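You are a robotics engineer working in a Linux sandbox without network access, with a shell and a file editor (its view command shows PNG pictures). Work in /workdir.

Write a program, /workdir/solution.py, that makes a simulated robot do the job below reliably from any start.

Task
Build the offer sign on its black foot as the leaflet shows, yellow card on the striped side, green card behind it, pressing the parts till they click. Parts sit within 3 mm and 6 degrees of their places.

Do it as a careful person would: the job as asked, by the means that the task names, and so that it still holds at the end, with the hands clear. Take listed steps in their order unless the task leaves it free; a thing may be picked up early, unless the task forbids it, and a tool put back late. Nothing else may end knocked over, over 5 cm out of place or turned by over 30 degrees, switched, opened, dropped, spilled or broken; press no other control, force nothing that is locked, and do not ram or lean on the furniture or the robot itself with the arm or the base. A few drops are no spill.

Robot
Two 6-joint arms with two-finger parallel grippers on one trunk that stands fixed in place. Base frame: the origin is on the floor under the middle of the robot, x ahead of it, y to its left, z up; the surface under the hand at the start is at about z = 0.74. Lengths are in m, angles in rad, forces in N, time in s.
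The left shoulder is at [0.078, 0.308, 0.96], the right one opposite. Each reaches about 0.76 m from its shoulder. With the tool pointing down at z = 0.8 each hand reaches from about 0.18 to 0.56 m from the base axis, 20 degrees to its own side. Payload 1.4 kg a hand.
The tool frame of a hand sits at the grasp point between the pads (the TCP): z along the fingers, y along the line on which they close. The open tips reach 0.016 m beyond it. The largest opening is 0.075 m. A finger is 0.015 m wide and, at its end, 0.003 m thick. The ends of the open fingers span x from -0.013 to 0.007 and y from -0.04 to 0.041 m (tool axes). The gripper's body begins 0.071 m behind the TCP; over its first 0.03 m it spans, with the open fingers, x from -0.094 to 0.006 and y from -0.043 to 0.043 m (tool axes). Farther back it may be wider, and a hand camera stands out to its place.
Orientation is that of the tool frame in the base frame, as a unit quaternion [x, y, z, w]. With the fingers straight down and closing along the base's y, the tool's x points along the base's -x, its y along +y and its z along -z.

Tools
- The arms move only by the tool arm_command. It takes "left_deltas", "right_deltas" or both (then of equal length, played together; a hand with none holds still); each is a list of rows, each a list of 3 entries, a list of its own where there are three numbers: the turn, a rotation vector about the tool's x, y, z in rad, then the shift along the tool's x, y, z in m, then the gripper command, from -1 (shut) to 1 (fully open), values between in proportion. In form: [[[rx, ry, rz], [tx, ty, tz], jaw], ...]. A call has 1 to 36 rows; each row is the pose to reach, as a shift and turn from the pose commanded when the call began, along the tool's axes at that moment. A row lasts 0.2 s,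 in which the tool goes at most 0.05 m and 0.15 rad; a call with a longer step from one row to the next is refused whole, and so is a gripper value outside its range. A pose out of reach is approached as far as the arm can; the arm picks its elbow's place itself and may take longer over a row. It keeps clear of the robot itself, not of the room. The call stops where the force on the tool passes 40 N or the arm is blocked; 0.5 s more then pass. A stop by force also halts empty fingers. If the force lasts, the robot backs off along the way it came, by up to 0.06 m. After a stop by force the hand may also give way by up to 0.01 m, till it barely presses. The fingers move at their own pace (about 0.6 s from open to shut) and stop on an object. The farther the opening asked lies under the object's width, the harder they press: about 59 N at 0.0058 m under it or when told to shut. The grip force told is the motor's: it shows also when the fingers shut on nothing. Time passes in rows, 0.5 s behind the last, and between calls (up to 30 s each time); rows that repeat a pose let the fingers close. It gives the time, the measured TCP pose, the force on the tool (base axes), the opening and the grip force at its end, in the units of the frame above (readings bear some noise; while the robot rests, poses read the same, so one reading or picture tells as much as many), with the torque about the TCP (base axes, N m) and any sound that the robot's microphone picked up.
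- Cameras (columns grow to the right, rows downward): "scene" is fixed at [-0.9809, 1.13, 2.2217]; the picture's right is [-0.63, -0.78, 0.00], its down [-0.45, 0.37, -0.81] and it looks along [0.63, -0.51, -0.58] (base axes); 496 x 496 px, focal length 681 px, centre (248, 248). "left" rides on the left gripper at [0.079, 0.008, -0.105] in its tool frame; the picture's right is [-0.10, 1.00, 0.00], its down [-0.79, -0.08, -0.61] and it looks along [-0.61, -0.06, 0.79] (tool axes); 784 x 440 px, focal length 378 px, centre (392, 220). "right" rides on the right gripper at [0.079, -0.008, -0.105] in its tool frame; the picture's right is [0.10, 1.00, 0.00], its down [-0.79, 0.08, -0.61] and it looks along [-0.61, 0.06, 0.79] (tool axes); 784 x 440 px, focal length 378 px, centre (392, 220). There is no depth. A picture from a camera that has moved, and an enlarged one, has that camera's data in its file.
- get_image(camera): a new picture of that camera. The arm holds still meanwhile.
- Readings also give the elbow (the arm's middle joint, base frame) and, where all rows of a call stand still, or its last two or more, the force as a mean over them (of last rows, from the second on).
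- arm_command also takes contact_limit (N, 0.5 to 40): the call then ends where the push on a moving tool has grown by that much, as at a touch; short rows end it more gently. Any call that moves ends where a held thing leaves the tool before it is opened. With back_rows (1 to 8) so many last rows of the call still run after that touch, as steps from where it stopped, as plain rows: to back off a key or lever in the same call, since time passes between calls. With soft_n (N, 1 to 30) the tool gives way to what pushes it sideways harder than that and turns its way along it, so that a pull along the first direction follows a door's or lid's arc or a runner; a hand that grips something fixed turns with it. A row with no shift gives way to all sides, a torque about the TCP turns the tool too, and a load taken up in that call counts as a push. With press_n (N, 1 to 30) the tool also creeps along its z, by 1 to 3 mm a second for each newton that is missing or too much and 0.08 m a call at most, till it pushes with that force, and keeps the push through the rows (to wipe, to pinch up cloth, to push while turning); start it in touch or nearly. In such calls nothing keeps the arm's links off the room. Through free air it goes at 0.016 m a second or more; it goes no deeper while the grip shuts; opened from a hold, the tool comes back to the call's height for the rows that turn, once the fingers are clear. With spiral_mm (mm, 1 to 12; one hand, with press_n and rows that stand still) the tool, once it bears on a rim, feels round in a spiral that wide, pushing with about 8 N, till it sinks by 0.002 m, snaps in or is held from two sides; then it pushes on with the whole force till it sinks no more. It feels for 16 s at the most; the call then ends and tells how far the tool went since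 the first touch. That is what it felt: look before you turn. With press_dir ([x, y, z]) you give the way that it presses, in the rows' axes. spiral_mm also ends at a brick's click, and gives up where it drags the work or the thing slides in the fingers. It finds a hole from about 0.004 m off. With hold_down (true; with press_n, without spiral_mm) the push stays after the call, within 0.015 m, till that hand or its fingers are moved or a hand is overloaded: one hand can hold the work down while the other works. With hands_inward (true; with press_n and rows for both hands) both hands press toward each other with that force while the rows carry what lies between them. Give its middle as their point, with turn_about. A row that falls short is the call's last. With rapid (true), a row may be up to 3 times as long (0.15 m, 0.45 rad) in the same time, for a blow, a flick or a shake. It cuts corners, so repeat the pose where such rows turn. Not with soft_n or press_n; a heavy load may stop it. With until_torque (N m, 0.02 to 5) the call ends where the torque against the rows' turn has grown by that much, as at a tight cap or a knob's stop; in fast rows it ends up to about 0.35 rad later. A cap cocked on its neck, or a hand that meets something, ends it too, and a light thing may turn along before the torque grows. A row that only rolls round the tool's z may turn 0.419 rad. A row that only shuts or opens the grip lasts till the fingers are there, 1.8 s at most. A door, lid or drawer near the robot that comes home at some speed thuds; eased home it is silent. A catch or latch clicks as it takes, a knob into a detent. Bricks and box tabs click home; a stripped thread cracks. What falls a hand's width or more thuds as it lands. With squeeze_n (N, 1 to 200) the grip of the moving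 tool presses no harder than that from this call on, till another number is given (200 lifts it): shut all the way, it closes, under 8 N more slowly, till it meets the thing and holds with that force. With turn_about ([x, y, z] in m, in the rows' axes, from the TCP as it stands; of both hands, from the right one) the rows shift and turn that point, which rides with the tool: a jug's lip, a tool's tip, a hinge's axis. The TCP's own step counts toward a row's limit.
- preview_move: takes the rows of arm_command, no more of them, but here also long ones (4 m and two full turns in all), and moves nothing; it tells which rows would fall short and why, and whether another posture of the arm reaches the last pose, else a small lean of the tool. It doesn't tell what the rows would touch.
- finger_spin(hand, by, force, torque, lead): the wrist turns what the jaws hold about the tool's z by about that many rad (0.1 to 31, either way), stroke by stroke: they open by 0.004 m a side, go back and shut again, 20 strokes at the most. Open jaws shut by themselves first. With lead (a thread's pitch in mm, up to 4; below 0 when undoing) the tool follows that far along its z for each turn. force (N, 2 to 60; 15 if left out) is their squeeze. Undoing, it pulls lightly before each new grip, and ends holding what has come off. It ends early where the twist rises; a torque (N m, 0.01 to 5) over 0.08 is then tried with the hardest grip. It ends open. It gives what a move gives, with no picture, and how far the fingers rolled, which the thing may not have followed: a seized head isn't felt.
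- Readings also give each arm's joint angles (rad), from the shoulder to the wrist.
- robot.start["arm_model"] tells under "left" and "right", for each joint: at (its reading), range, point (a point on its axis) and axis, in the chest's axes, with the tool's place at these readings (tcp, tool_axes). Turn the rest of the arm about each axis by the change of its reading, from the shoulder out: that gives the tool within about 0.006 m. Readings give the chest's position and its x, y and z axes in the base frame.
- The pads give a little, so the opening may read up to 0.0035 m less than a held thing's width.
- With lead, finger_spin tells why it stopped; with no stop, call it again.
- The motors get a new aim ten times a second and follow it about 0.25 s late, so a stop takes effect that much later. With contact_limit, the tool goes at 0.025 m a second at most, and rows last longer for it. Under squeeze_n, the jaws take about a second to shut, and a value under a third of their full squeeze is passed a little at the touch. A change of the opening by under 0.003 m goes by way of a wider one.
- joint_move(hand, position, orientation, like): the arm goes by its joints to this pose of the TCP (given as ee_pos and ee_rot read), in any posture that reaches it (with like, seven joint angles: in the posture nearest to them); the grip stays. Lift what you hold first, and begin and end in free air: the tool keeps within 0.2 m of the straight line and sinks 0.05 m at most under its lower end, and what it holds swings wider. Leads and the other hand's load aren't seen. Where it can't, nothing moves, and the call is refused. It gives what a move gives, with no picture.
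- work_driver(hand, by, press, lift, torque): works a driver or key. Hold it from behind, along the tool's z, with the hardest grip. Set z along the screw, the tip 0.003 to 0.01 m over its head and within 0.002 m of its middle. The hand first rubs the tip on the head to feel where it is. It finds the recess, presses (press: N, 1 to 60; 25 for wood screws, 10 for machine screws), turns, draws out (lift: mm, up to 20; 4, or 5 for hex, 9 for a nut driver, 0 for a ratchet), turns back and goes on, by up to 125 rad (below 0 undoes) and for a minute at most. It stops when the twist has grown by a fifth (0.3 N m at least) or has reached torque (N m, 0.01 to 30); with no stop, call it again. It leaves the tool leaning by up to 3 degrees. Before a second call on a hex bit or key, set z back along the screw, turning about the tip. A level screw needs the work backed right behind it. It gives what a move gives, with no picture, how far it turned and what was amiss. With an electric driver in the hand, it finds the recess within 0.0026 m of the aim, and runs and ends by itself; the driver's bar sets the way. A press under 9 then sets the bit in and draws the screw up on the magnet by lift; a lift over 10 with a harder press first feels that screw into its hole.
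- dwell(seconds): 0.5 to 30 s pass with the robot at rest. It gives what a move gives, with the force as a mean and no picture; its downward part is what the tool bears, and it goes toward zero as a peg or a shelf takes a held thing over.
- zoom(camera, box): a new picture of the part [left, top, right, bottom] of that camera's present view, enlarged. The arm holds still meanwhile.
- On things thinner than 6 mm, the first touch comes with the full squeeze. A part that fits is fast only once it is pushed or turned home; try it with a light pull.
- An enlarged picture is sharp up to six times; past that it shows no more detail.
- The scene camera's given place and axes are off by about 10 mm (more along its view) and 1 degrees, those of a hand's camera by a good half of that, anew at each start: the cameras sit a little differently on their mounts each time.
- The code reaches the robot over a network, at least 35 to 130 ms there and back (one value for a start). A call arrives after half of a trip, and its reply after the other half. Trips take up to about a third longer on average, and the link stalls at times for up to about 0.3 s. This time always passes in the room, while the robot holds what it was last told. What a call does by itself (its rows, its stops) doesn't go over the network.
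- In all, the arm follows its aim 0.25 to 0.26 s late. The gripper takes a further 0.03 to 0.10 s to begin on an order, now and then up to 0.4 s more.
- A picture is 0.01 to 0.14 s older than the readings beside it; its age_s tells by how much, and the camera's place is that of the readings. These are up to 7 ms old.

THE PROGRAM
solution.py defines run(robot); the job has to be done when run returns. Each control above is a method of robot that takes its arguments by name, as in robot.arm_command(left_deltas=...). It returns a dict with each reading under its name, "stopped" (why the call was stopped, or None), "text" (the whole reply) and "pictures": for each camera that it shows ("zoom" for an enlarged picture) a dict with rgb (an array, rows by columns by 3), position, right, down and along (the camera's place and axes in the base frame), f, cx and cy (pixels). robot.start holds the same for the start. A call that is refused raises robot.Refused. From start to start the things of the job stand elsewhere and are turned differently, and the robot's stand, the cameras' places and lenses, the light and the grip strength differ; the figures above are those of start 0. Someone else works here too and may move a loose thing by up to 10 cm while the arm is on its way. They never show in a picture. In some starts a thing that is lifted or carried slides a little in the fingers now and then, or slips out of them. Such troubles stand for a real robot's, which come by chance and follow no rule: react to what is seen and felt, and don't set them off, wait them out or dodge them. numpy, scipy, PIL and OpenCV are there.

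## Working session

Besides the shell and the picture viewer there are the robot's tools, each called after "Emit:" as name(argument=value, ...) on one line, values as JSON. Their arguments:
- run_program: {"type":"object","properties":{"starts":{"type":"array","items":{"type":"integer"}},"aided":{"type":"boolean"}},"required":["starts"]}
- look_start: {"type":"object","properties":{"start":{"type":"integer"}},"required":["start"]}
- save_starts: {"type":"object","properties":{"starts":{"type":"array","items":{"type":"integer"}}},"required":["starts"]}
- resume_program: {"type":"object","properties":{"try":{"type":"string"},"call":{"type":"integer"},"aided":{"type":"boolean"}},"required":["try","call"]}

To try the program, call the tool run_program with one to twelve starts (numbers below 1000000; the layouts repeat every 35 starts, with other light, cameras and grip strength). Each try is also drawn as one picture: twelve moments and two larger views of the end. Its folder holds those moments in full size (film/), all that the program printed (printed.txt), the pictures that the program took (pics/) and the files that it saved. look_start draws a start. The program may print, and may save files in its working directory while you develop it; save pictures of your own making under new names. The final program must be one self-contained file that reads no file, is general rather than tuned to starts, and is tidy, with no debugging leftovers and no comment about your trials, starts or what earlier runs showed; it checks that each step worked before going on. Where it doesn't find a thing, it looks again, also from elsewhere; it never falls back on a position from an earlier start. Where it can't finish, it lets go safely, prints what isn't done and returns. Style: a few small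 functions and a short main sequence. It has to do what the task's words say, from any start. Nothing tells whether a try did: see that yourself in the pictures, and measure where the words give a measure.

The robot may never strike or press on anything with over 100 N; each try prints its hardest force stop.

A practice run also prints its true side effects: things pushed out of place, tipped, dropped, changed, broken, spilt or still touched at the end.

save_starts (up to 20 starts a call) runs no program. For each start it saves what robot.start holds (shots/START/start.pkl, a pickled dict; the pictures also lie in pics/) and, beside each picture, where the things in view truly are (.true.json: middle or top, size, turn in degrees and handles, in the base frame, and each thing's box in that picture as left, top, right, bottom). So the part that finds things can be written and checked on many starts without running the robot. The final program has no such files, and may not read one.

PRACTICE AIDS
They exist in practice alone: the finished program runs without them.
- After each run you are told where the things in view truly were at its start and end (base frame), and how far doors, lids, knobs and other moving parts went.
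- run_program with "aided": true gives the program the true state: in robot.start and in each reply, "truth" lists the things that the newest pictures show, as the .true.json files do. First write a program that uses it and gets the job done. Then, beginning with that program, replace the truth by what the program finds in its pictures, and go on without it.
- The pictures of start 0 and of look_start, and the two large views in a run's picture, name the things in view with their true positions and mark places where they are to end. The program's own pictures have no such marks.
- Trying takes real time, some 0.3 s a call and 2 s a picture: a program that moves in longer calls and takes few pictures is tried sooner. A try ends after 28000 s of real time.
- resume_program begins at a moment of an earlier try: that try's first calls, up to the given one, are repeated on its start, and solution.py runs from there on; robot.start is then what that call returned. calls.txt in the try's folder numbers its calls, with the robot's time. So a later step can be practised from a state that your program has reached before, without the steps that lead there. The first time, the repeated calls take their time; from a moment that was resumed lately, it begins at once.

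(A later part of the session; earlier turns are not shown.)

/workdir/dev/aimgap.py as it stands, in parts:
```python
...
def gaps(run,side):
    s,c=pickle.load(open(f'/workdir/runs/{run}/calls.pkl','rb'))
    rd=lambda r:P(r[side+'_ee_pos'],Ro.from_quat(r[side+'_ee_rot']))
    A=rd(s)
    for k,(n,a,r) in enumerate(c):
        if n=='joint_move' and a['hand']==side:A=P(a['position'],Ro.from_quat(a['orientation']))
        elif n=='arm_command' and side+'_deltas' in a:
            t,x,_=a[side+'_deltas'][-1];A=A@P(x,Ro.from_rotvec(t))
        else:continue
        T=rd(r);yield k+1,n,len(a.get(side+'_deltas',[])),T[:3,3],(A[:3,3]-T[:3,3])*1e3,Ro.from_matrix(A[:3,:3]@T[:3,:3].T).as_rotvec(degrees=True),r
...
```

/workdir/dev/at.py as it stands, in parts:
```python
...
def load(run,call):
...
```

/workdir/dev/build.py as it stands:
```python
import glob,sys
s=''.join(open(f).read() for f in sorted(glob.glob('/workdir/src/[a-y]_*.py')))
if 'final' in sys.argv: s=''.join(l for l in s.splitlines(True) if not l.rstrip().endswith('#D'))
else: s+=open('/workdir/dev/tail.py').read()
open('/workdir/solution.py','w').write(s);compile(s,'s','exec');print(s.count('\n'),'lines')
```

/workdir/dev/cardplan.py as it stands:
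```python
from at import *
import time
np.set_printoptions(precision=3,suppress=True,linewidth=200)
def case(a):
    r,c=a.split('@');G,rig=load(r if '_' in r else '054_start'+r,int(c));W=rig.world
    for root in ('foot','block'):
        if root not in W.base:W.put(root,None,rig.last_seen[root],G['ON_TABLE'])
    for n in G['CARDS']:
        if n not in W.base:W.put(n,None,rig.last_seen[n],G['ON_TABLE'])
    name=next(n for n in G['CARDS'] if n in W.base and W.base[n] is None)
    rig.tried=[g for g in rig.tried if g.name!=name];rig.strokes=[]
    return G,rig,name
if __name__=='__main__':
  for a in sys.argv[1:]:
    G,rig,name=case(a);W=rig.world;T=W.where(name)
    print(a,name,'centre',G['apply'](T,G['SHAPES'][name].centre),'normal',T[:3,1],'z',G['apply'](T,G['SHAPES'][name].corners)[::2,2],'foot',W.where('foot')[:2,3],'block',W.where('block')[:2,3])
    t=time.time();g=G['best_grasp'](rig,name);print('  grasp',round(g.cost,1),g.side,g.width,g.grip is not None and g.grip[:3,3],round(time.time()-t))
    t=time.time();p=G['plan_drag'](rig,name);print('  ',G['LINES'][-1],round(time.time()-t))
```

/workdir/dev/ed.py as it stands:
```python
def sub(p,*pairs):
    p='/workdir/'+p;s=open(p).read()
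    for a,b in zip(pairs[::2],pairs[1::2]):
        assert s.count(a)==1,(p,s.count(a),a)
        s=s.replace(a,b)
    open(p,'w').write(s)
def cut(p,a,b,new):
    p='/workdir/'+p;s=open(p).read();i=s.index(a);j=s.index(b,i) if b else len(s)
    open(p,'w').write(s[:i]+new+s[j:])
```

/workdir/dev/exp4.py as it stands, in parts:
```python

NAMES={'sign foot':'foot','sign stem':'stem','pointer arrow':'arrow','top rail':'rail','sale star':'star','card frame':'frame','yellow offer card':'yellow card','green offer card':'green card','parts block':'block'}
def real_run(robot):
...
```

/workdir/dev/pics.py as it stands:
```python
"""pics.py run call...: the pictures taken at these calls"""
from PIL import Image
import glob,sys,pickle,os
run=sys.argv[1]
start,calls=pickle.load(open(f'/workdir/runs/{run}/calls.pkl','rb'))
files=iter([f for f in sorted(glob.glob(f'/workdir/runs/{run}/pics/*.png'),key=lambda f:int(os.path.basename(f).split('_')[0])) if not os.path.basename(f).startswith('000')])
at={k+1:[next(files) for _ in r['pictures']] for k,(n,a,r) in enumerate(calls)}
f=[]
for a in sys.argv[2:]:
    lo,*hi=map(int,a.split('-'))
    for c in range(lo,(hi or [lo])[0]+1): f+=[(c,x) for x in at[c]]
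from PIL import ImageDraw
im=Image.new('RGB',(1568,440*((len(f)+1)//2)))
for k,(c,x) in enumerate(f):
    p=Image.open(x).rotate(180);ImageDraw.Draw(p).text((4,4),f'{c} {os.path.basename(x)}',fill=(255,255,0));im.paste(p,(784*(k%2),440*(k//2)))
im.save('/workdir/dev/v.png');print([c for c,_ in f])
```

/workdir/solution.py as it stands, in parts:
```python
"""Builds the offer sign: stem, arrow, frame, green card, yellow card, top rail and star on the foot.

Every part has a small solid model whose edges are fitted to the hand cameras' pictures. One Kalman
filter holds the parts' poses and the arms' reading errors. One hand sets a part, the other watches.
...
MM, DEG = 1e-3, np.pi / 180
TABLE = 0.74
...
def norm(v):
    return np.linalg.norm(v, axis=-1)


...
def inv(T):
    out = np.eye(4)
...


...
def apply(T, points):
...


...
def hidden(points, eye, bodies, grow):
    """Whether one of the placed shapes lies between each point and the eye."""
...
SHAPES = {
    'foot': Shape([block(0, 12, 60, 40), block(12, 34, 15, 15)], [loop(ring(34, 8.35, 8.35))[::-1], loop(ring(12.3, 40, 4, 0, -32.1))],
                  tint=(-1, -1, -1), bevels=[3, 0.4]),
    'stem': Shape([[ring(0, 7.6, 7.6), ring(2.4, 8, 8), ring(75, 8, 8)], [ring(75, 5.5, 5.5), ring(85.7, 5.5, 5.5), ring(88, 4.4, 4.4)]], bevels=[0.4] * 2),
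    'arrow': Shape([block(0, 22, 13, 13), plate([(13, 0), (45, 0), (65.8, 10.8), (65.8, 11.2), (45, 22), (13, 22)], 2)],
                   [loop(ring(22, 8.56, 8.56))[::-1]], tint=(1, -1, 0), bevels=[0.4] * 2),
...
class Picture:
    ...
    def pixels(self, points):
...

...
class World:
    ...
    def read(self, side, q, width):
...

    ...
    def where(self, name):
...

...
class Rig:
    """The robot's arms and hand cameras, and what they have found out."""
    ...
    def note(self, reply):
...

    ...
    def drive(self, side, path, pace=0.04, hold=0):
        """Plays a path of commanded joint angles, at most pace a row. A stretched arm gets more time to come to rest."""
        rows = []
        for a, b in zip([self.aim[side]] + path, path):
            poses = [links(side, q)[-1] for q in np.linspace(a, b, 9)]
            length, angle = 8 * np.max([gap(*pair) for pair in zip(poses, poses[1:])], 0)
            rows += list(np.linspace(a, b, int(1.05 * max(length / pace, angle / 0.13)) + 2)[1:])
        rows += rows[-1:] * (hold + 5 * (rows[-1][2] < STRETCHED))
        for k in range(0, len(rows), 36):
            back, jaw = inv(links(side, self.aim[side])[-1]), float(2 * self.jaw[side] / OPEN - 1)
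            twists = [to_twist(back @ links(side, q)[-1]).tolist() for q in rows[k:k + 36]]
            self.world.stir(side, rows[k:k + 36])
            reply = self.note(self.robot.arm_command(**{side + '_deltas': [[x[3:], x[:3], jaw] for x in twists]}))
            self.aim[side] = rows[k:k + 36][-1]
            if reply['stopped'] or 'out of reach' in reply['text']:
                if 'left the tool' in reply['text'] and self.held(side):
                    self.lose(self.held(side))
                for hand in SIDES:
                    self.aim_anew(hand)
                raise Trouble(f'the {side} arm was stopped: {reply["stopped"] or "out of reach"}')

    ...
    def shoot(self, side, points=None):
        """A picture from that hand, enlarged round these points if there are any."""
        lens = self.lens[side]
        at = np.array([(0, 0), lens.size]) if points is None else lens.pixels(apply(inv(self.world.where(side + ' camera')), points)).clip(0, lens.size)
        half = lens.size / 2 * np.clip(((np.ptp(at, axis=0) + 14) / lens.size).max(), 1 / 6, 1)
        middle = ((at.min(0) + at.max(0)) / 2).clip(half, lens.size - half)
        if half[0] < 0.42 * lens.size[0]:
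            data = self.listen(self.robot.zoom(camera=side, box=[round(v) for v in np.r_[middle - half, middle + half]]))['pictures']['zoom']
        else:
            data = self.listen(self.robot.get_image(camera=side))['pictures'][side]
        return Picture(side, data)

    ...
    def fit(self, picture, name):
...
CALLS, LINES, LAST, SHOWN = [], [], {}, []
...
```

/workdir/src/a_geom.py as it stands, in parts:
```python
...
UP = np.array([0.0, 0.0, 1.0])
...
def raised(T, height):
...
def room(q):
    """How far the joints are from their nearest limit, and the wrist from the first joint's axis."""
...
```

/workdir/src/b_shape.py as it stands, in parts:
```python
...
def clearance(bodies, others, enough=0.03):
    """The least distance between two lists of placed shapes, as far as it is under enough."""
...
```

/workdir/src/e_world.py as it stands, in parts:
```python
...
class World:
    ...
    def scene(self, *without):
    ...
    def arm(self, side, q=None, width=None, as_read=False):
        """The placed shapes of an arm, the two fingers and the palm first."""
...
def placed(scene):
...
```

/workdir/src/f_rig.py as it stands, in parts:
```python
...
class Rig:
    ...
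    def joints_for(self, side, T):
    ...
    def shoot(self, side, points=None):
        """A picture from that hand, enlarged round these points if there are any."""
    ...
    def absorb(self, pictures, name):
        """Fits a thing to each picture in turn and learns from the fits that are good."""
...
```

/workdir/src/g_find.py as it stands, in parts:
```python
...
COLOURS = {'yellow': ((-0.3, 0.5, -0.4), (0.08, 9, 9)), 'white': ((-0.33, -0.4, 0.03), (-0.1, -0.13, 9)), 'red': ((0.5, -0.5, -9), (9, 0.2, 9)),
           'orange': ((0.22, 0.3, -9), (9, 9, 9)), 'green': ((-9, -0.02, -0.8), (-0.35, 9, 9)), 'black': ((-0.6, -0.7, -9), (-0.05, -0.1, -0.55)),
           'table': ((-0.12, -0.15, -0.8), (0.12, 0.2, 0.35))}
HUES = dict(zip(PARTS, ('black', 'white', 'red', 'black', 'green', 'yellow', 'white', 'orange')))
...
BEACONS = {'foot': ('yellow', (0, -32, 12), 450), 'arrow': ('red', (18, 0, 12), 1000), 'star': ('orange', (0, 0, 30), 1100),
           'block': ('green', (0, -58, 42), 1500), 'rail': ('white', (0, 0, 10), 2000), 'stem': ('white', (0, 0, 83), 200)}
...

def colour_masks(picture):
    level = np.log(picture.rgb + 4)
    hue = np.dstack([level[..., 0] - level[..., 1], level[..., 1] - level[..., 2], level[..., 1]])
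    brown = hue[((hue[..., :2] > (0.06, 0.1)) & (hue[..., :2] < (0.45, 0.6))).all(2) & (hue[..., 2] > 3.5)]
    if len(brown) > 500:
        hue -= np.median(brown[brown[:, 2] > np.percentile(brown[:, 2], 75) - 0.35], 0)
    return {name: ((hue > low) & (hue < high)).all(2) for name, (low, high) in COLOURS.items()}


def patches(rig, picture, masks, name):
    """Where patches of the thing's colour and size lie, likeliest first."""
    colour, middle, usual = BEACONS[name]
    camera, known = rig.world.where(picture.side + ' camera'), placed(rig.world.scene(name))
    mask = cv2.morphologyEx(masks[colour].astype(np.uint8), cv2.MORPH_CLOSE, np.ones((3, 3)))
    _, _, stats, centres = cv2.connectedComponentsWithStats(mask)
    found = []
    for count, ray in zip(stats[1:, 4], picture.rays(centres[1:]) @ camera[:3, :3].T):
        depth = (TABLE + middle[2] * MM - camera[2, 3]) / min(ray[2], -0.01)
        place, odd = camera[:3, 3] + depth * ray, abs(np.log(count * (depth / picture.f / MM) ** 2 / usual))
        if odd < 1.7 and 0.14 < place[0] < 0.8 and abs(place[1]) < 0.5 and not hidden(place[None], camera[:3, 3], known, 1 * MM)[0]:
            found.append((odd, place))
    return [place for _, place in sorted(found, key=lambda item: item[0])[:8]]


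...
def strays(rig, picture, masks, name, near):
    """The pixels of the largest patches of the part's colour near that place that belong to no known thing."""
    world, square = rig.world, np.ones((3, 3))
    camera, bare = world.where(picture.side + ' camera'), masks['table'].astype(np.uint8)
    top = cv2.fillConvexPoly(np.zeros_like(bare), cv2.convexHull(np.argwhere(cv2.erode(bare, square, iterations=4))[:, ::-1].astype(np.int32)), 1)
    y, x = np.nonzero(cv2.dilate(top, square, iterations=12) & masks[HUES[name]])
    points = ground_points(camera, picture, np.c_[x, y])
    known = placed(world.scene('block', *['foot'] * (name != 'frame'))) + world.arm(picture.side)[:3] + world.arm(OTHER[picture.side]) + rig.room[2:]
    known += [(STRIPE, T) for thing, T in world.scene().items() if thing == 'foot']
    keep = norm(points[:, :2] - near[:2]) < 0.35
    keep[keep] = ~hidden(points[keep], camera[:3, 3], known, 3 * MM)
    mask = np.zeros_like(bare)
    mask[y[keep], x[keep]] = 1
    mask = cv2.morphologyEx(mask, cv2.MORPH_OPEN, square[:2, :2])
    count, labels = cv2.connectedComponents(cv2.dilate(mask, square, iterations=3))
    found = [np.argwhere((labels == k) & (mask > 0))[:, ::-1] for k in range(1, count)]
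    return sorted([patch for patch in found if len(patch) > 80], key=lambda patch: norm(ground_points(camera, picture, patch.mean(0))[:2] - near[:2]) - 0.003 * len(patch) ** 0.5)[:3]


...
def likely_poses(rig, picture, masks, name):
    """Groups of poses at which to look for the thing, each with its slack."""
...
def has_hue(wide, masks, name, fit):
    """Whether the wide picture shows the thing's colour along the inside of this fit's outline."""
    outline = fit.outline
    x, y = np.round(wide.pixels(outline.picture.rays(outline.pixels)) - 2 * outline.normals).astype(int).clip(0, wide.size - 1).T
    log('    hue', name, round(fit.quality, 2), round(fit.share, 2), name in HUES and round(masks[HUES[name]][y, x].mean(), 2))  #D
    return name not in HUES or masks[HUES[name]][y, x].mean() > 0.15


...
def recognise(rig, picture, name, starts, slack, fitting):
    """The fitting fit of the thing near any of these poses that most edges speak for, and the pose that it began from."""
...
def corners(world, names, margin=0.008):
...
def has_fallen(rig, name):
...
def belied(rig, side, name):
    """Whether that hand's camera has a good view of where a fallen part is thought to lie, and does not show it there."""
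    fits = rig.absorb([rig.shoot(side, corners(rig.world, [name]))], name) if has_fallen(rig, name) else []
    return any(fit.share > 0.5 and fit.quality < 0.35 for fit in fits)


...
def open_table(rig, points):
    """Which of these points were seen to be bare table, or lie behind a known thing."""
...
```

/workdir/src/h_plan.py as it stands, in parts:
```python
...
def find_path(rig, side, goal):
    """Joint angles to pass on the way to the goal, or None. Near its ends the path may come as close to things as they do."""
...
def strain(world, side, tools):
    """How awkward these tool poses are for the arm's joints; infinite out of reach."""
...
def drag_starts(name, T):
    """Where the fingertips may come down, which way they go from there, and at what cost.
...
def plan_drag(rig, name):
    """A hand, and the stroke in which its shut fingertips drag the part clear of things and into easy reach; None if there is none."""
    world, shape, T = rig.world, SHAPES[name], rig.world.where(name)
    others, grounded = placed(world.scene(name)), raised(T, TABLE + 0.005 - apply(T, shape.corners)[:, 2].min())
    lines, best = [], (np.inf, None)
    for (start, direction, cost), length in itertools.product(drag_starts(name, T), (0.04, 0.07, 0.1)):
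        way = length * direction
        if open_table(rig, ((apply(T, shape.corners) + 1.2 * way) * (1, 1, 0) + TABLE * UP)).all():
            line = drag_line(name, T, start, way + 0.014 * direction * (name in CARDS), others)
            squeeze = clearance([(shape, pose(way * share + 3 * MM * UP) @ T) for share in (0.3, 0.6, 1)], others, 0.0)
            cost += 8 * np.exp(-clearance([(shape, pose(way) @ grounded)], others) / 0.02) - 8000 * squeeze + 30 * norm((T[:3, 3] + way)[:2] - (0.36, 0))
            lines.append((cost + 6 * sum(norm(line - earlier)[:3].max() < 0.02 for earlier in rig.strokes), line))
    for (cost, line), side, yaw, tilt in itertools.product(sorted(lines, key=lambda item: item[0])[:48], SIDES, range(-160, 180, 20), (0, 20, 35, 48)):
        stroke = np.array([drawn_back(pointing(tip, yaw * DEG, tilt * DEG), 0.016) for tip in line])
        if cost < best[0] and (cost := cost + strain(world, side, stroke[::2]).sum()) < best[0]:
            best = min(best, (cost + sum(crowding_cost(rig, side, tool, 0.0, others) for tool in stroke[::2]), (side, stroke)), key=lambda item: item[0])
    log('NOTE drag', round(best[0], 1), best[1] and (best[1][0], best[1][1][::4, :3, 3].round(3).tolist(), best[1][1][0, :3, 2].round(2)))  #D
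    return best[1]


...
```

```bash
cd /workdir; PYTHONPATH=dev:$PYTHONPATH python3 - <<'E'
from ed import *
sub('src/g_find.py',
'''def colour_masks(picture):
''','''def colour_masks(picture):
    """Where the picture shows each colour; 'top' is the whole table top with all that covers it."""
''',
"""    return {name: ((hue > low) & (hue < high)).all(2) for name, (low, high) in COLOURS.items()}
""","""    masks, square = {name: ((hue > low) & (hue < high)).all(2) for name, (low, high) in COLOURS.items()}, np.ones((3, 3))
    bare = cv2.erode(masks['table'].astype(np.uint8), square, iterations=4)
    if bare.any():
        cv2.fillConvexPoly(bare, cv2.convexHull(cv2.findNonZero(bare)), 1)
    return masks | {'top': cv2.dilate(bare, square, iterations=12) > 0}
""",
"""    \"\"\"Where patches of the thing's colour and size lie, likeliest first.\"\"\"""","""    \"\"\"Where patches of the thing's colour and size lie over the table, likeliest first.\"\"\"""",
"""        if odd < 1.7 and 0.14 < place[0] < 0.8 and abs(place[1]) < 0.5 and not hidden(place[None], camera[:3, 3], known, 1 * MM)[0]:
""","""        x, y = picture.pixels(apply(inv(camera), np.r_[place[:2], TABLE])).clip(0, picture.size - 1).astype(int)
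        if odd < 1.7 and masks['top'][y, x] and 0.14 < place[0] < 0.8 and abs(place[1]) < 0.5 and not hidden(place[None], camera[:3, 3], known, 1 * MM)[0]:
""",
"sorted(found, key=lambda item: item[0])[:8]]","sorted(found, key=lambda item: item[0])[:16]]",
"""    world, square = rig.world, np.ones((3, 3))
    camera, bare = world.where(picture.side + ' camera'), masks['table'].astype(np.uint8)
    top = cv2.fillConvexPoly(np.zeros_like(bare), cv2.convexHull(np.argwhere(cv2.erode(bare, square, iterations=4))[:, ::-1].astype(np.int32)), 1)
    y, x = np.nonzero(cv2.dilate(top, square, iterations=12) & masks[HUES[name]])
""","""    world, square = rig.world, np.ones((3, 3))
    camera = world.where(picture.side + ' camera')
    y, x = np.nonzero(masks['top'] & masks[HUES[name]])
""",
"    mask = np.zeros_like(bare)\n","    mask = np.zeros(masks['top'].shape, np.uint8)\n",
'''    """Whether the wide picture shows the thing's colour along the inside of this fit's outline."""''',
'''    """Whether the wide picture shows the thing's colour along the inside of this fit's outline; the stem's sides mirror the table."""''',
"masks[HUES[name]][y, x].mean() > 0.15","masks[HUES[name]][y, x].mean() > (0.02 if name == 'stem' else 0.15)")
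E
python3 dev/build.py
cat > dev/surv.py <<'E'
"""surv.py part-of-n run...: the wide stage of the finder on each survey picture, against the truth"""
import sys,os,pickle,glob,json,numpy as np
from PIL import Image
KEEP=1;exec(open('/workdir/solution.py').read())
TN={'stem':'sign stem','foot':'sign foot','arrow':'pointer arrow','star':'sale star','rail':'top rail','block':'parts block'}
names=sys.argv[1].split(',')
for run in sys.argv[2:]:
    start,calls=pickle.load(open(run+'/calls.pkl','rb'));lay=int(run.split('start')[1])%35;TT={}
    for c in ['scene','left','right']:
        for t in json.load(open(f'/workdir/shots/{lay}/pics/000_{c}.true.json'))['things']:TT[t['name']]=t
    files=iter([f for f in sorted(glob.glob(run+'/pics/*.png'),key=lambda f:int(os.path.basename(f).split('_')[0])) if not os.path.basename(f).startswith('000')])
    class R:pass
    R.start=start;rig=Rig(R);W=rig.world;out={n:[] for n in names};views=0;moved=False
    for n,a,r in calls:
        pics={c:dict(p,rgb=next(files)) for c,p in r['pictures'].items()}
        if n=='arm_command':rig.note(r);moved=True
        if n=='get_image' and moved:
            moved=False;side=a['camera'];d=pics[side];d['rgb']=np.array(Image.open(d['rgb']).convert('RGB'));p=Picture(side,d);m=colour_masks(p);views+=1
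            for name in names:
                true=np.array(TT[TN[name]]['centre'][:2]);res=[];off=np.array(BEACONS[name][1])*MM
                for k,(starts,slack) in enumerate(likely_poses(rig,p,m,name)):
                    near=norm(apply(starts[0],off)[:2]-true)<0.05+norm(off[:2])
                    if near or os.environ.get('ALL'):
                        LINES.clear();fit,T=recognise(rig,p,name,starts,slack,functools.partial(has_hue,p,m,name))
                        ok=fit and norm(apply(W.where(side+' camera')@fit.T,SHAPES[name].centre)[:2]-true)<.04
                        hue=max([float(l.split()[-1].replace('False','1')) for l in LINES if 'hue' in l and float(l.split()[-3])>.55],default=-1)
                        if fit and (ok or fit.quality>.47) or near:res.append(f"{'T' if ok else 'F'}{k}:{fit.quality if fit else 0:.2f}/h{hue:.2f}")
                out[name].append(' '.join(res) or '-')
            if views==4:break
    for name in names:print(run.split('/')[-1],lay,name,' | '.join(out[name]),flush=True)
E
(python3 dev/surv.py stem runs/059_* runs/056_* runs/055_* runs/054_* > /tmp/a.txt 2>&1 & python3 dev/surv.py stem runs/053_* runs/052_* runs/051_* > /tmp/b.txt 2>&1; wait); cat /tmp/a.txt /tmp/b.txt
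```

```text
2026 lines
059_start232 22 stem T1:0.72/h0.39 | T6:0.75/h0.20 | T0:0.71/h0.39 | T6:0.62/h0.17
059_start233 23 stem T6:0.74/h0.18 | T0:0.70/h0.24 | T3:0.72/h0.16 | -
059_start234 24 stem - | T6:0.72/h0.12 | - | -
059_start235 25 stem T13:0.72/h0.14 | T0:0.65/h0.15 | - | -
059_start236 26 stem T5:0.73/h0.14 | T3:0.73/h0.17 | - | -
059_start237 27 stem T2:0.68/h0.29 | T7:0.70/h0.26 | T2:0.67/h0.18 | -
059_start238 28 stem T4:0.71/h0.31 T8:0.71/h0.29 | T5:0.72/h0.18 | T2:0.72/h0.24 T6:0.73/h0.30 | -
059_start239 29 stem T4:0.71/h0.38 T9:0.71/h0.36 | - | T4:0.70/h0.33 T9:0.71/h0.30 | -
056_start222 12 stem T6:0.75/h0.33 T9:0.76/h0.29 | T1:0.70/h0.22 T11:0.70/h0.21 | T2:0.77/h0.27 T4:0.76/h0.24 | -
056_start223 13 stem T5:0.74/h0.31 | T2:0.69/h0.25 | T1:0.75/h0.41 F3:0.47/h-1.00 | T1:0.67/h0.25 T5:0.68/h0.22
056_start224 14 stem T5:0.67/h0.27 | - | T3:0.70/h0.29 | -
056_start225 15 stem T2:0.74/h0.22 | T1:0.71/h0.23 | T3:0.74/h0.29 T7:0.73/h0.29 | -
056_start226 16 stem T1:0.68/h0.36 | T3:0.70/h0.29 | T5:0.70/h0.31 T8:0.67/h0.30 | -
056_start227 17 stem T1:0.67/h0.42 | - | T1:0.65/h0.33 T3:0.67/h0.87 | T2:0.64/h0.12 F4:0.00/h-1.00 F6:0.21/h-1.00
056_start228 18 stem T4:0.69/h0.20 | T0:0.73/h0.19 T2:0.73/h0.16 | - | -
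056_start229 19 stem T4:0.73/h0.34 | T3:0.70/h0.21 T8:0.70/h0.24 | T2:0.75/h0.26 | -
055_start210 0 stem T1:0.61/h0.37 | T0:0.72/h0.40 T2:0.70/h0.37 | - | T5:0.73/h0.31
055_start211 1 stem T1:0.75/h0.52 | T0:0.74/h0.34 | T0:0.76/h0.48 | T1:0.74/h0.28 T4:0.73/h0.30
055_start212 2 stem T3:0.65/h0.29 T12:0.67/h0.27 | T0:0.71/h0.19 | T1:0.65/h0.23 | -
055_start213 3 stem T3:0.72/h0.44 | T3:0.72/h0.35 | T6:0.75/h0.31 | T10:0.72/h0.26
055_start214 4 stem T0:0.70/h0.40 | T3:0.70/h0.33 | T0:0.73/h0.38 | T3:0.68/h0.25
055_start215 5 stem - | T10:0.74/h0.20 | - | T5:0.74/h0.23
055_start216 6 stem T0:0.72/h0.37 | F0:0.65/h0.20 T3:0.64/h0.20 | T0:0.72/h0.35 | T1:0.65/h0.22 T2:0.58/h0.17
055_start217 7 stem T1:0.69/h0.33 | T0:0.70/h0.29 T8:0.70/h0.32 | T1:0.72/h0.32 | T8:0.54/h-1.00
055_start218 8 stem T15:0.67/h0.22 | - | T2:0.68/h0.22 | -
055_start219 9 stem T6:0.70/h0.23 | T5:0.78/h0.33 | T3:0.69/h0.21 | T0:0.78/h0.31 T2:0.78/h0.30
055_start220 10 stem T5:0.73/h0.18 | T0:0.75/h0.34 | - | T1:0.75/h0.28 T7:0.75/h0.27
055_start221 11 stem T5:0.67/h0.24 | T1:0.75/h0.23 | T2:0.70/h0.26 | T0:0.64/h0.15 T1:0.63/h0.16
054_start100 30 stem T4:0.67/h0.19 | T1:0.71/h0.13 | F6:0.00/h-1.00 | T2:0.73/h0.19
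054_start101 31 stem T0:0.69/h0.46 | T0:0.71/h0.32 | T0:0.70/h0.53 | T0:0.71/h0.31
054_start102 32 stem T3:0.70/h0.25 | T0:0.71/h0.25 | T3:0.71/h0.22 | F1:0.00/h-1.00
054_start103 33 stem T0:0.71/h0.36 | T3:0.76/h0.23 T7:0.76/h0.28 | T4:0.70/h0.21 | -
054_start120 15 stem T0:0.70/h0.35 T3:0.69/h0.34 | T2:0.66/h0.24 T10:0.66/h0.28 | T0:0.72/h0.40 | -
054_start74 4 stem T0:0.72/h0.39 | T9:0.68/h0.22 | T0:0.72/h0.36 | T2:0.68/h0.18
054_start77 7 stem T3:0.71/h0.30 | T2:0.71/h0.33 | T0:0.72/h0.33 | -
054_start83 13 stem T6:0.68/h0.33 | T4:0.68/h0.27 T7:0.68/h0.23 | T3:0.71/h0.30 F5:0.00/h-1.00 | T2:0.68/h0.30 T5:0.69/h0.24
054_start91 21 stem T2:0.71/h0.30 | T10:0.69/h0.30 | T2:0.70/h0.14 | T15:0.71/h0.24
054_start94 24 stem - | T6:0.73/h0.12 | - | -
054_start96 26 stem T7:0.70/h0.17 | - | - | -
054_start99 29 stem T4:0.68/h0.40 T6:0.69/h0.40 | T0:0.67/h0.22 T2:0.65/h0.22 | T2:0.70/h0.35 T3:0.67/h0.34 | T4:0.64/h0.19
053_start104 34 stem T2:0.74/h0.31 | T4:0.73/h0.25 T14:0.73/h0.27 | - | -
053_start85 15 stem T0:0.72/h0.37 T10:0.74/h0.37 | T1:0.68/h0.25 | T3:0.72/h0.30 T6:0.70/h0.33 | -
053_start86 16 stem T2:0.72/h0.30 T4:0.73/h0.30 | T1:0.67/h0.25 | T1:0.73/h0.20 | -
053_start87 17 stem T3:0.71/h0.39 T5:0.69/h0.35 | T1:0.64/h0.30 T3:0.65/h0.28 T6:0.63/h0.32 | T1:0.72/h0.38 T9:0.73/h0.42 | T1:0.48/h-1.00
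053_start88 18 stem T12:0.68/h0.11 | T8:0.74/h0.22 T9:0.74/h0.22 | - | -
053_start89 19 stem T4:0.75/h0.32 | T1:0.65/h0.17 | T4:0.75/h0.28 | -
053_start90 20 stem T6:0.70/h0.24 | T7:0.72/h0.10 | T0:0.69/h0.30 | -
053_start92 22 stem T4:0.66/h0.32 T6:0.64/h0.36 | T5:0.75/h0.22 | T0:0.71/h0.36 | T5:0.67/h0.17
053_start93 23 stem T5:0.69/h0.25 | T4:0.71/h0.22 | T1:0.67/h0.18 | -
053_start95 25 stem T6:0.71/h0.27 T15:0.69/h0.27 | T1:0.62/h0.16 | - | F1:0.00/h-1.00
053_start97 27 stem T0:0.71/h0.30 | T3:0.70/h0.24 T11:0.70/h0.25 | T4:0.66/h0.11 | -
053_start98 28 stem T6:0.72/h0.34 | T1:0.67/h0.13 | T3:0.72/h0.26 | -
052_start70 0 stem - | T2:0.73/h0.37 T3:0.71/h0.39 | - | T6:0.73/h0.41 T9:0.73/h0.39
052_start71 1 stem T1:0.74/h0.49 | T0:0.73/h0.32 | T0:0.73/h0.47 | T1:0.74/h0.35
052_start72 2 stem T1:0.70/h0.28 T3:0.71/h0.27 | T0:0.72/h0.21 T4:0.71/h0.26 | T4:0.69/h0.25 T13:0.69/h0.28 | -
052_start73 3 stem T3:0.69/h0.45 | T10:0.65/h0.25 | - | T7:0.67/h0.24
052_start75 5 stem - | T10:0.71/h0.22 | - | T6:0.71/h0.13
052_start76 6 stem T3:0.71/h0.32 | T1:0.71/h0.16 T4:0.72/h0.15 | T0:0.73/h0.38 | T0:0.71/h0.18 T2:0.70/h0.21
052_start78 8 stem - | - | - | -
052_start79 9 stem T6:0.68/h0.20 | T9:0.78/h0.31 | T6:0.72/h0.17 | T1:0.78/h0.30 T2:0.78/h0.23
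052_start80 10 stem T7:0.74/h0.16 | T0:0.75/h0.29 | - | T1:0.76/h0.29 T2:0.77/h0.27
052_start81 11 stem T4:0.71/h0.31 | T2:0.65/h0.21 | T1:0.73/h0.30 | T0:0.66/h0.16 T2:0.68/h0.15
052_start82 12 stem T3:0.73/h0.28 T15:0.73/h0.26 | T0:0.72/h0.25 | T2:0.73/h0.25 | -
052_start84 14 stem T2:0.70/h0.27 | T0:0.75/h0.39 T1:0.74/h0.35 | T3:0.72/h0.25 | -
051_start20 20 stem T3:0.66/h0.27 T9:0.65/h0.31 | T4:0.73/h0.18 | T1:0.65/h0.28 T3:0.66/h0.28 | -
051_start21 21 stem T4:0.70/h0.28 | T8:0.71/h0.22 | - | T3:0.70/h0.28
051_start26 26 stem T7:0.71/h0.14 | - | - | -
051_start50 15 stem T3:0.77/h0.34 T12:0.76/h0.35 | T5:0.71/h0.24 | T5:0.74/h0.32 T9:0.76/h0.32 | -
051_start55 20 stem T0:0.70/h0.42 | T5:0.71/h0.14 | T0:0.68/h0.41 | -
051_start56 21 stem T4:0.67/h0.30 | T13:0.72/h0.15 | - | T8:0.70/h0.21
051_start59 24 stem - | T0:0.70/h0.19 | - | -
051_start61 26 stem T7:0.72/h0.14 | - | - | -
051_start64 29 stem T5:0.70/h0.37 T6:0.70/h0.40 | T1:0.66/h0.24 | T3:0.71/h0.33 T5:0.71/h0.34 | T2:0.70/h0.21
051_start65 30 stem T9:0.70/h0.25 | T2:0.68/h0.19 | T5:0.63/h0.22 | T1:0.72/h0.21
051_start66 31 stem T2:0.74/h0.49 | T0:0.68/h0.38 | T0:0.72/h0.52 | T0:0.68/h0.39
051_start67 32 stem T5:0.67/h0.31 T13:0.67/h0.32 | T1:0.70/h0.20 | T3:0.70/h0.31 T6:0.70/h0.26 | T0:0.69/h0.18
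```

```bash
cd /workdir; PYTHONPATH=dev:$PYTHONPATH python3 - <<'E'
from ed import *
sub('src/g_find.py',"sorted(found, key=lambda item: item[0])[:16]]","sorted(found, key=lambda item: item[0])[:30]]",
'''    """Whether that hand's camera has a good view of where a fallen part is thought to lie, and does not show it there."""
    fits = rig.absorb([rig.shoot(side, corners(rig.world, [name]))], name) if has_fallen(rig, name) else []
''','''    """For the stem and for fallen parts, which are easily mistaken: whether that hand's camera sees that the part is not there."""
    fits = rig.absorb([rig.shoot(side, corners(rig.world, [name]))], name) if name == 'stem' or has_fallen(rig, name) else []
''')
E
python3 dev/build.py; python3 dev/surv.py stem runs/052_start78 runs/059_start234 runs/054_start96 runs/055_start215;  python3 - <<'E'
import pickle,glob,os
from PIL import Image,ImageDraw
def wide(run,after):
    s,c=pickle.load(open(f'/workdir/runs/{run}/calls.pkl','rb'))
    return next(k+1 for k,(n,a,r) in enumerate(c) if k+1>after and n=='get_image' and c[k-1][0]=='arm_command')
import subprocess
ims=[]
for run,after in (('059_start235',175),('059_start235',204),('059_start235',235),('059_start235',285),('059_start236',280),('059_start236',290),('059_start239',138),('059_start239',148)):
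    k=wide(run,after);subprocess.run(['python3','dev/pics.py',run,str(k)]);ims.append(Image.open('dev/v.png').crop((0,0,784,440)).copy())
o=Image.new('RGB',(1568,1760))
for k,i in enumerate(ims):o.paste(i,(784*(k%2),440*(k//2)))
o.save('dev/v.png')
E
```

```text
2026 lines
052_start78 8 stem - | - | - | -
059_start234 24 stem - | T6:0.72/h0.12 | - | -
054_start96 26 stem T7:0.70/h0.17 | - | - | -
055_start215 5 stem - | T10:0.74/h0.20 | - | T5:0.74/h0.23
[179]
[205]
[236]
[286]
[284]
[291]
[142]
[149]
```

View /workdir/dev/v.png

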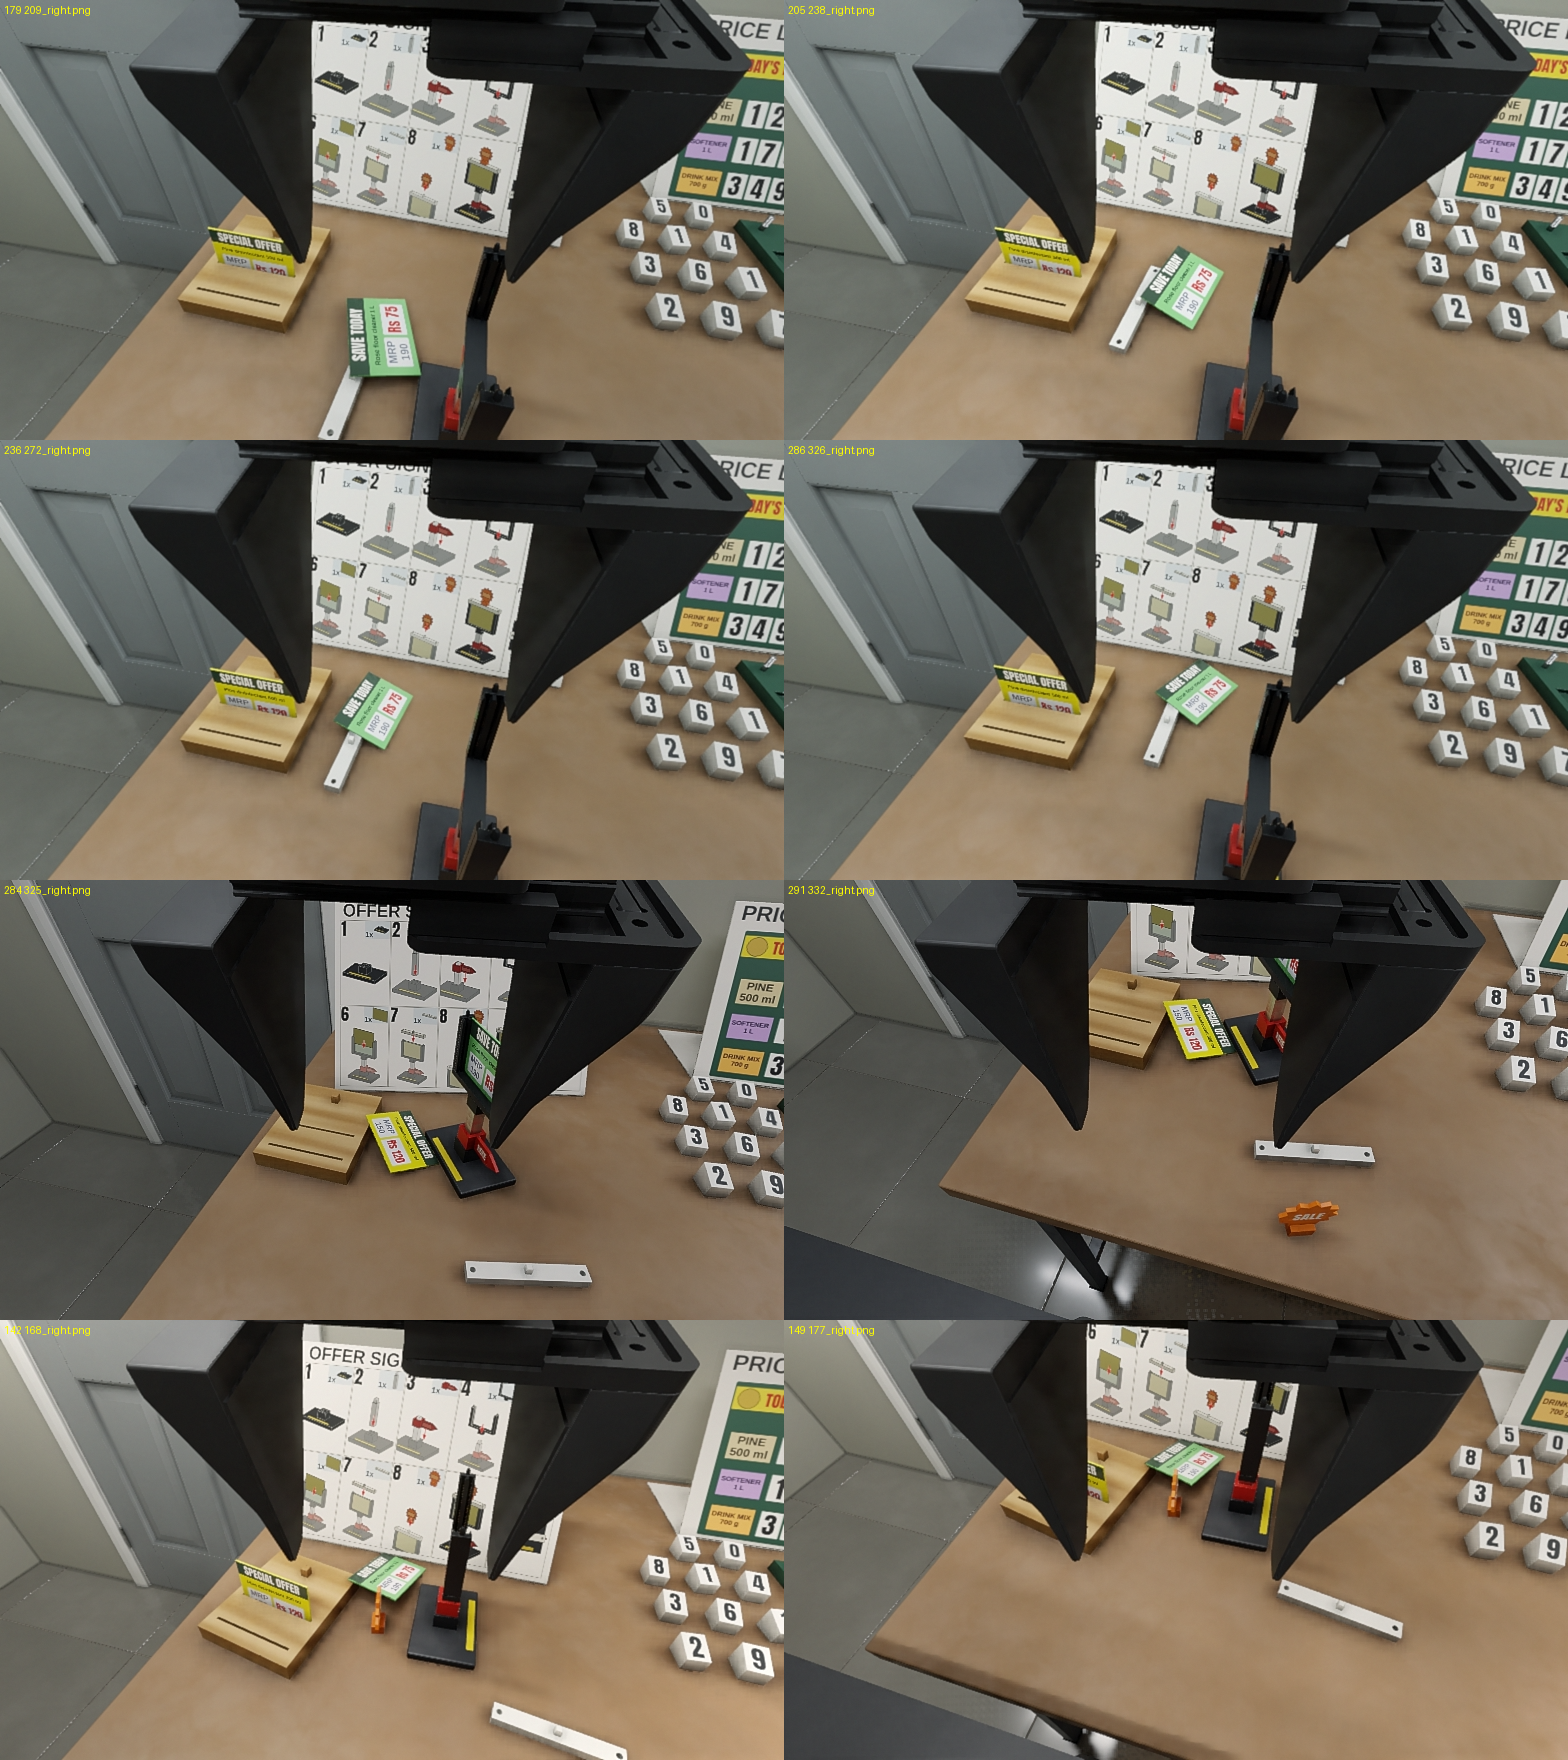

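```bash
cd /workdir; cat > /tmp/t.py <<'E'
from cardplan import *
G,rig,name=case(sys.argv[1]);W=rig.world
globals().update({k:v for k,v in G.items() if not k.startswith('__') and k not in('name','rig')})
T=W.where(name);print(apply(T,SHAPES[name].centre),T[:3,1],W.joints)
p=plan_drag(rig,name);print(LINES[-1])
if p:
  side,stroke=p;print(stroke[0])
  for z in (0,.03,.06,.09,.12):
    q=W.joints_for(side,raised(stroke[0],z));arm=W.arm(side,q,0.0)
    print(z,q,room(q),{n:round(clearance(arm,placed({n:T})),3) for n,T in W.scene().items()},clearance(arm,rig.room))
  W.width[side]=0.0
  t=time.time();print(find_path(rig,side,W.joints_for(side,raised(stroke[0],.03))),time.time()-t)
else:
  for s,d,c in drag_starts(name,T):
    print(s,d,[open_table(rig, ((apply(T, SHAPES[name].corners) + 1.2 * d*l) * (1, 1, 0) + TABLE * UP)).all() for l in (.04,.07,.1)])
  print(rig.room[2][1][0,3])
E
export PYTHONPATH=dev:$PYTHONPATH; (python3 /tmp/t.py 059_start236@305 > /tmp/a.txt 2>&1 & python3 /tmp/t.py 059_start239@159 > /tmp/b.txt 2>&1; wait); cat /tmp/a.txt /tmp/b.txt
```

```text
[ 0.537 -0.095  0.753] [ 0.     0.218 -0.976] {'left': array([ 0.639, -0.131,  1.731,  1.501, -0.257, -1.418]), 'right': array([-0.639, -0.127,  1.72 ,  1.504,  0.258,  1.412])}
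[0] NOTE drag 20.1 ('right', [[0.498, -0.102, 0.768], [0.386, -0.124, 0.758]], array([ 0.,  0., -1.]))
[[-0.5   -0.866  0.     0.498]
 [-0.866  0.5    0.    -0.102]
 [-0.     0.    -1.     0.768]
 [ 0.     0.     0.     1.   ]]
0 [0.472 1.358 0.479 1.334 0.005 0.621] 0.07928440178356316 {'foot': 0.03, 'stem': 0.03, 'arrow': 0.03, 'frame': np.float64(0.01), 'green card': np.float64(0.021), 'yellow card': np.float64(-0.001), 'rail': 0.03, 'star': 0.03, 'block': np.float64(0.024)} 0.01249999529868806
0.03 [0.472 1.41  0.256 1.506 0.005 0.621] -0.14388152913299307 {'foot': 0.03, 'stem': 0.03, 'arrow': 0.03, 'frame': np.float64(0.01), 'green card': np.float64(0.021), 'yellow card': np.float64(0.026), 'rail': 0.03, 'star': 0.03, 'block': 0.03} 0.03
0.06 [0.472 1.359 0.243 1.57  0.005 0.621] -0.15680915326674963 {'foot': 0.03, 'stem': 0.03, 'arrow': 0.03, 'frame': np.float64(0.012), 'green card': np.float64(0.023), 'yellow card': 0.03, 'rail': 0.03, 'star': 0.03, 'block': 0.03} 0.03
0.09 [0.472 1.303 0.243 1.625 0.005 0.621] -0.1568877254455004 {'foot': 0.03, 'stem': 0.03, 'arrow': 0.03, 'frame': np.float64(0.025), 'green card': np.float64(0.026), 'yellow card': 0.03, 'rail': 0.03, 'star': 0.03, 'block': 0.03} 0.03
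0.12 [0.472 1.25  0.243 1.679 0.005 0.621] -0.15698125194849705 {'foot': 0.03, 'stem': 0.03, 'arrow': 0.03, 'frame': 0.03, 'green card': 0.03, 'yellow card': 0.03, 'rail': 0.03, 'star': 0.03, 'block': 0.03} 0.03
None 54.42850184440613
[ 0.547 -0.058  0.755] [-0.249  0.093 -0.964] {'left': array([ 0.634, -0.124,  1.721,  1.502, -0.256, -1.415]), 'right': array([-0.638, -0.127,  1.728,  1.5  ,  0.257,  1.418])}
[0] NOTE drag inf None
[ 0.541 -0.083  0.755] [-0.238 -0.971 -0.   ] [np.True_, np.True_, np.True_]
[ 0.553 -0.033  0.755] [0.238 0.971 0.   ] [np.False_, np.False_, np.False_]
[ 0.525 -0.079  0.755] [-0.719 -0.695  0.   ] [np.True_, np.True_, np.True_]
[ 0.569 -0.037  0.755] [ 0.719  0.695 -0.   ] [np.False_, np.False_, np.False_]
[ 0.557 -0.086  0.755] [ 0.322 -0.947 -0.   ] [np.False_, np.False_, np.False_]
[ 0.537 -0.029  0.755] [-0.322  0.947  0.   ] [np.True_, np.True_, np.True_]
[ 0.513 -0.05   0.755] [-0.973  0.229  0.   ] [np.True_, np.True_, np.True_]
[ 0.581 -0.066  0.755] [ 0.973 -0.229 -0.   ] [np.False_, np.False_, np.False_]
[ 0.509 -0.065  0.755] [-0.984 -0.18   0.   ] [np.True_, np.True_, np.True_]
[ 0.585 -0.051  0.755] [ 0.984  0.18  -0.   ] [np.False_, np.False_, np.False_]
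[ 0.516 -0.035  0.755] [-0.799  0.602  0.   ] [np.True_, np.True_, np.True_]
[ 0.577 -0.081  0.755] [ 0.799 -0.602 -0.   ] [np.False_, np.False_, np.False_]
[ 0.535 -0.107  0.755] [0.238 0.971 0.   ] [np.False_, np.False_, np.False_]
[ 0.559 -0.009  0.755] [-0.238 -0.971 -0.   ] [np.True_, np.True_, np.True_]
[ 0.506 -0.098  0.755] [ 0.719  0.695 -0.   ] [np.False_, np.False_, np.False_]
[ 0.588 -0.018  0.755] [-0.719 -0.695  0.   ] [np.True_, np.True_, np.True_]
[ 0.565 -0.112  0.755] [-0.322  0.947  0.   ] [np.True_, np.True_, np.True_]
[ 0.529 -0.004  0.755] [ 0.322 -0.947 -0.   ] [np.False_, np.False_, np.False_]
[ 0.484 -0.043  0.755] [ 0.973 -0.229 -0.   ] [np.False_, np.False_, np.False_]
[ 0.609 -0.072  0.755] [-0.973  0.229  0.   ] [np.True_, np.True_, np.True_]
[ 0.479 -0.07   0.755] [ 0.984  0.18  -0.   ] [np.False_, np.False_, np.False_]
[ 0.615 -0.045  0.755] [-0.984 -0.18   0.   ] [np.True_, np.True_, np.True_]
[ 0.492 -0.017  0.755] [ 0.799 -0.602 -0.   ] [np.False_, np.False_, np.False_]
[ 0.602 -0.099  0.755] [-0.799  0.602  0.   ] [np.True_, np.True_, np.True_]
0.5679878701046412
```

```bash
cd /workdir; PYTHONPATH=dev:$PYTHONPATH python3 - <<'E'
from ed import *
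sub('src/h_plan.py',"""        if cost < best[0] and (cost := cost + strain(world, side, stroke[::2]).sum()) < best[0]:
""","""        if cost < best[0] and (cost := cost + strain(world, side, np.r_[stroke[::4], raised(stroke[:1], 0.04)]).sum()) < best[0]:
""")
E
python3 dev/build.py; PYTHONPATH=dev:$PYTHONPATH python3 /tmp/t.py 059_start236@305
```

```text
2026 lines
[ 0.537 -0.095  0.753] [ 0.     0.218 -0.976] {'left': array([ 0.639, -0.131,  1.731,  1.501, -0.257, -1.418]), 'right': array([-0.639, -0.127,  1.72 ,  1.504,  0.258,  1.412])}
[0] NOTE drag inf None
[ 0.522 -0.074  0.753] [-0.571  0.821  0.   ] [np.True_, np.True_, np.True_]
[ 0.551 -0.116  0.753] [ 0.571 -0.821 -0.   ] [np.True_, np.True_, np.True_]
[ 0.536 -0.065  0.753] [-0.015  1.     0.   ] [np.True_, np.True_, np.True_]
[ 0.537 -0.125  0.753] [ 0.015 -1.    -0.   ] [np.True_, np.True_, np.True_]
[ 0.508 -0.083  0.753] [-0.927  0.375  0.   ] [np.True_, np.True_, np.True_]
[ 0.565 -0.106  0.753] [ 0.927 -0.375 -0.   ] [np.True_, np.False_, np.False_]
[ 0.567 -0.075  0.753] [0.834 0.552 0.   ] [np.True_, np.False_, np.False_]
[ 0.507 -0.115  0.753] [-0.834 -0.552 -0.   ] [np.True_, np.True_, np.True_]
[ 0.558 -0.063  0.753] [0.553 0.833 0.   ] [np.True_, np.True_, np.False_]
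[ 0.515 -0.127  0.753] [-0.553 -0.833 -0.   ] [np.True_, np.True_, np.True_]
[ 0.575 -0.087  0.753] [0.982 0.19  0.   ] [np.True_, np.False_, np.False_]
[ 0.498 -0.102  0.753] [-0.982 -0.19  -0.   ] [np.True_, np.True_, np.True_]
[ 0.508 -0.054  0.753] [ 0.571 -0.821 -0.   ] [np.True_, np.True_, np.True_]
[ 0.565 -0.136  0.753] [-0.571  0.821  0.   ] [np.True_, np.True_, np.True_]
[ 0.536 -0.038  0.753] [ 0.015 -1.    -0.   ] [np.True_, np.True_, np.True_]
[ 0.538 -0.152  0.753] [-0.015  1.     0.   ] [np.True_, np.True_, np.True_]
[ 0.483 -0.073  0.753] [ 0.927 -0.375 -0.   ] [np.True_, np.False_, np.False_]
[ 0.59  -0.117  0.753] [-0.927  0.375  0.   ] [np.True_, np.True_, np.True_]
[ 0.591 -0.059  0.753] [-0.834 -0.552 -0.   ] [np.True_, np.True_, np.True_]
[ 0.482 -0.131  0.753] [0.834 0.552 0.   ] [np.True_, np.False_, np.False_]
[ 0.575 -0.037  0.753] [-0.553 -0.833 -0.   ] [np.True_, np.True_, np.True_]
[ 0.498 -0.153  0.753] [0.553 0.833 0.   ] [np.True_, np.True_, np.False_]
[ 0.606 -0.082  0.753] [-0.982 -0.19  -0.   ] [np.True_, np.True_, np.True_]
[ 0.468 -0.108  0.753] [0.982 0.19  0.   ] [np.True_, np.False_, np.False_]
0.6390956738293482
```

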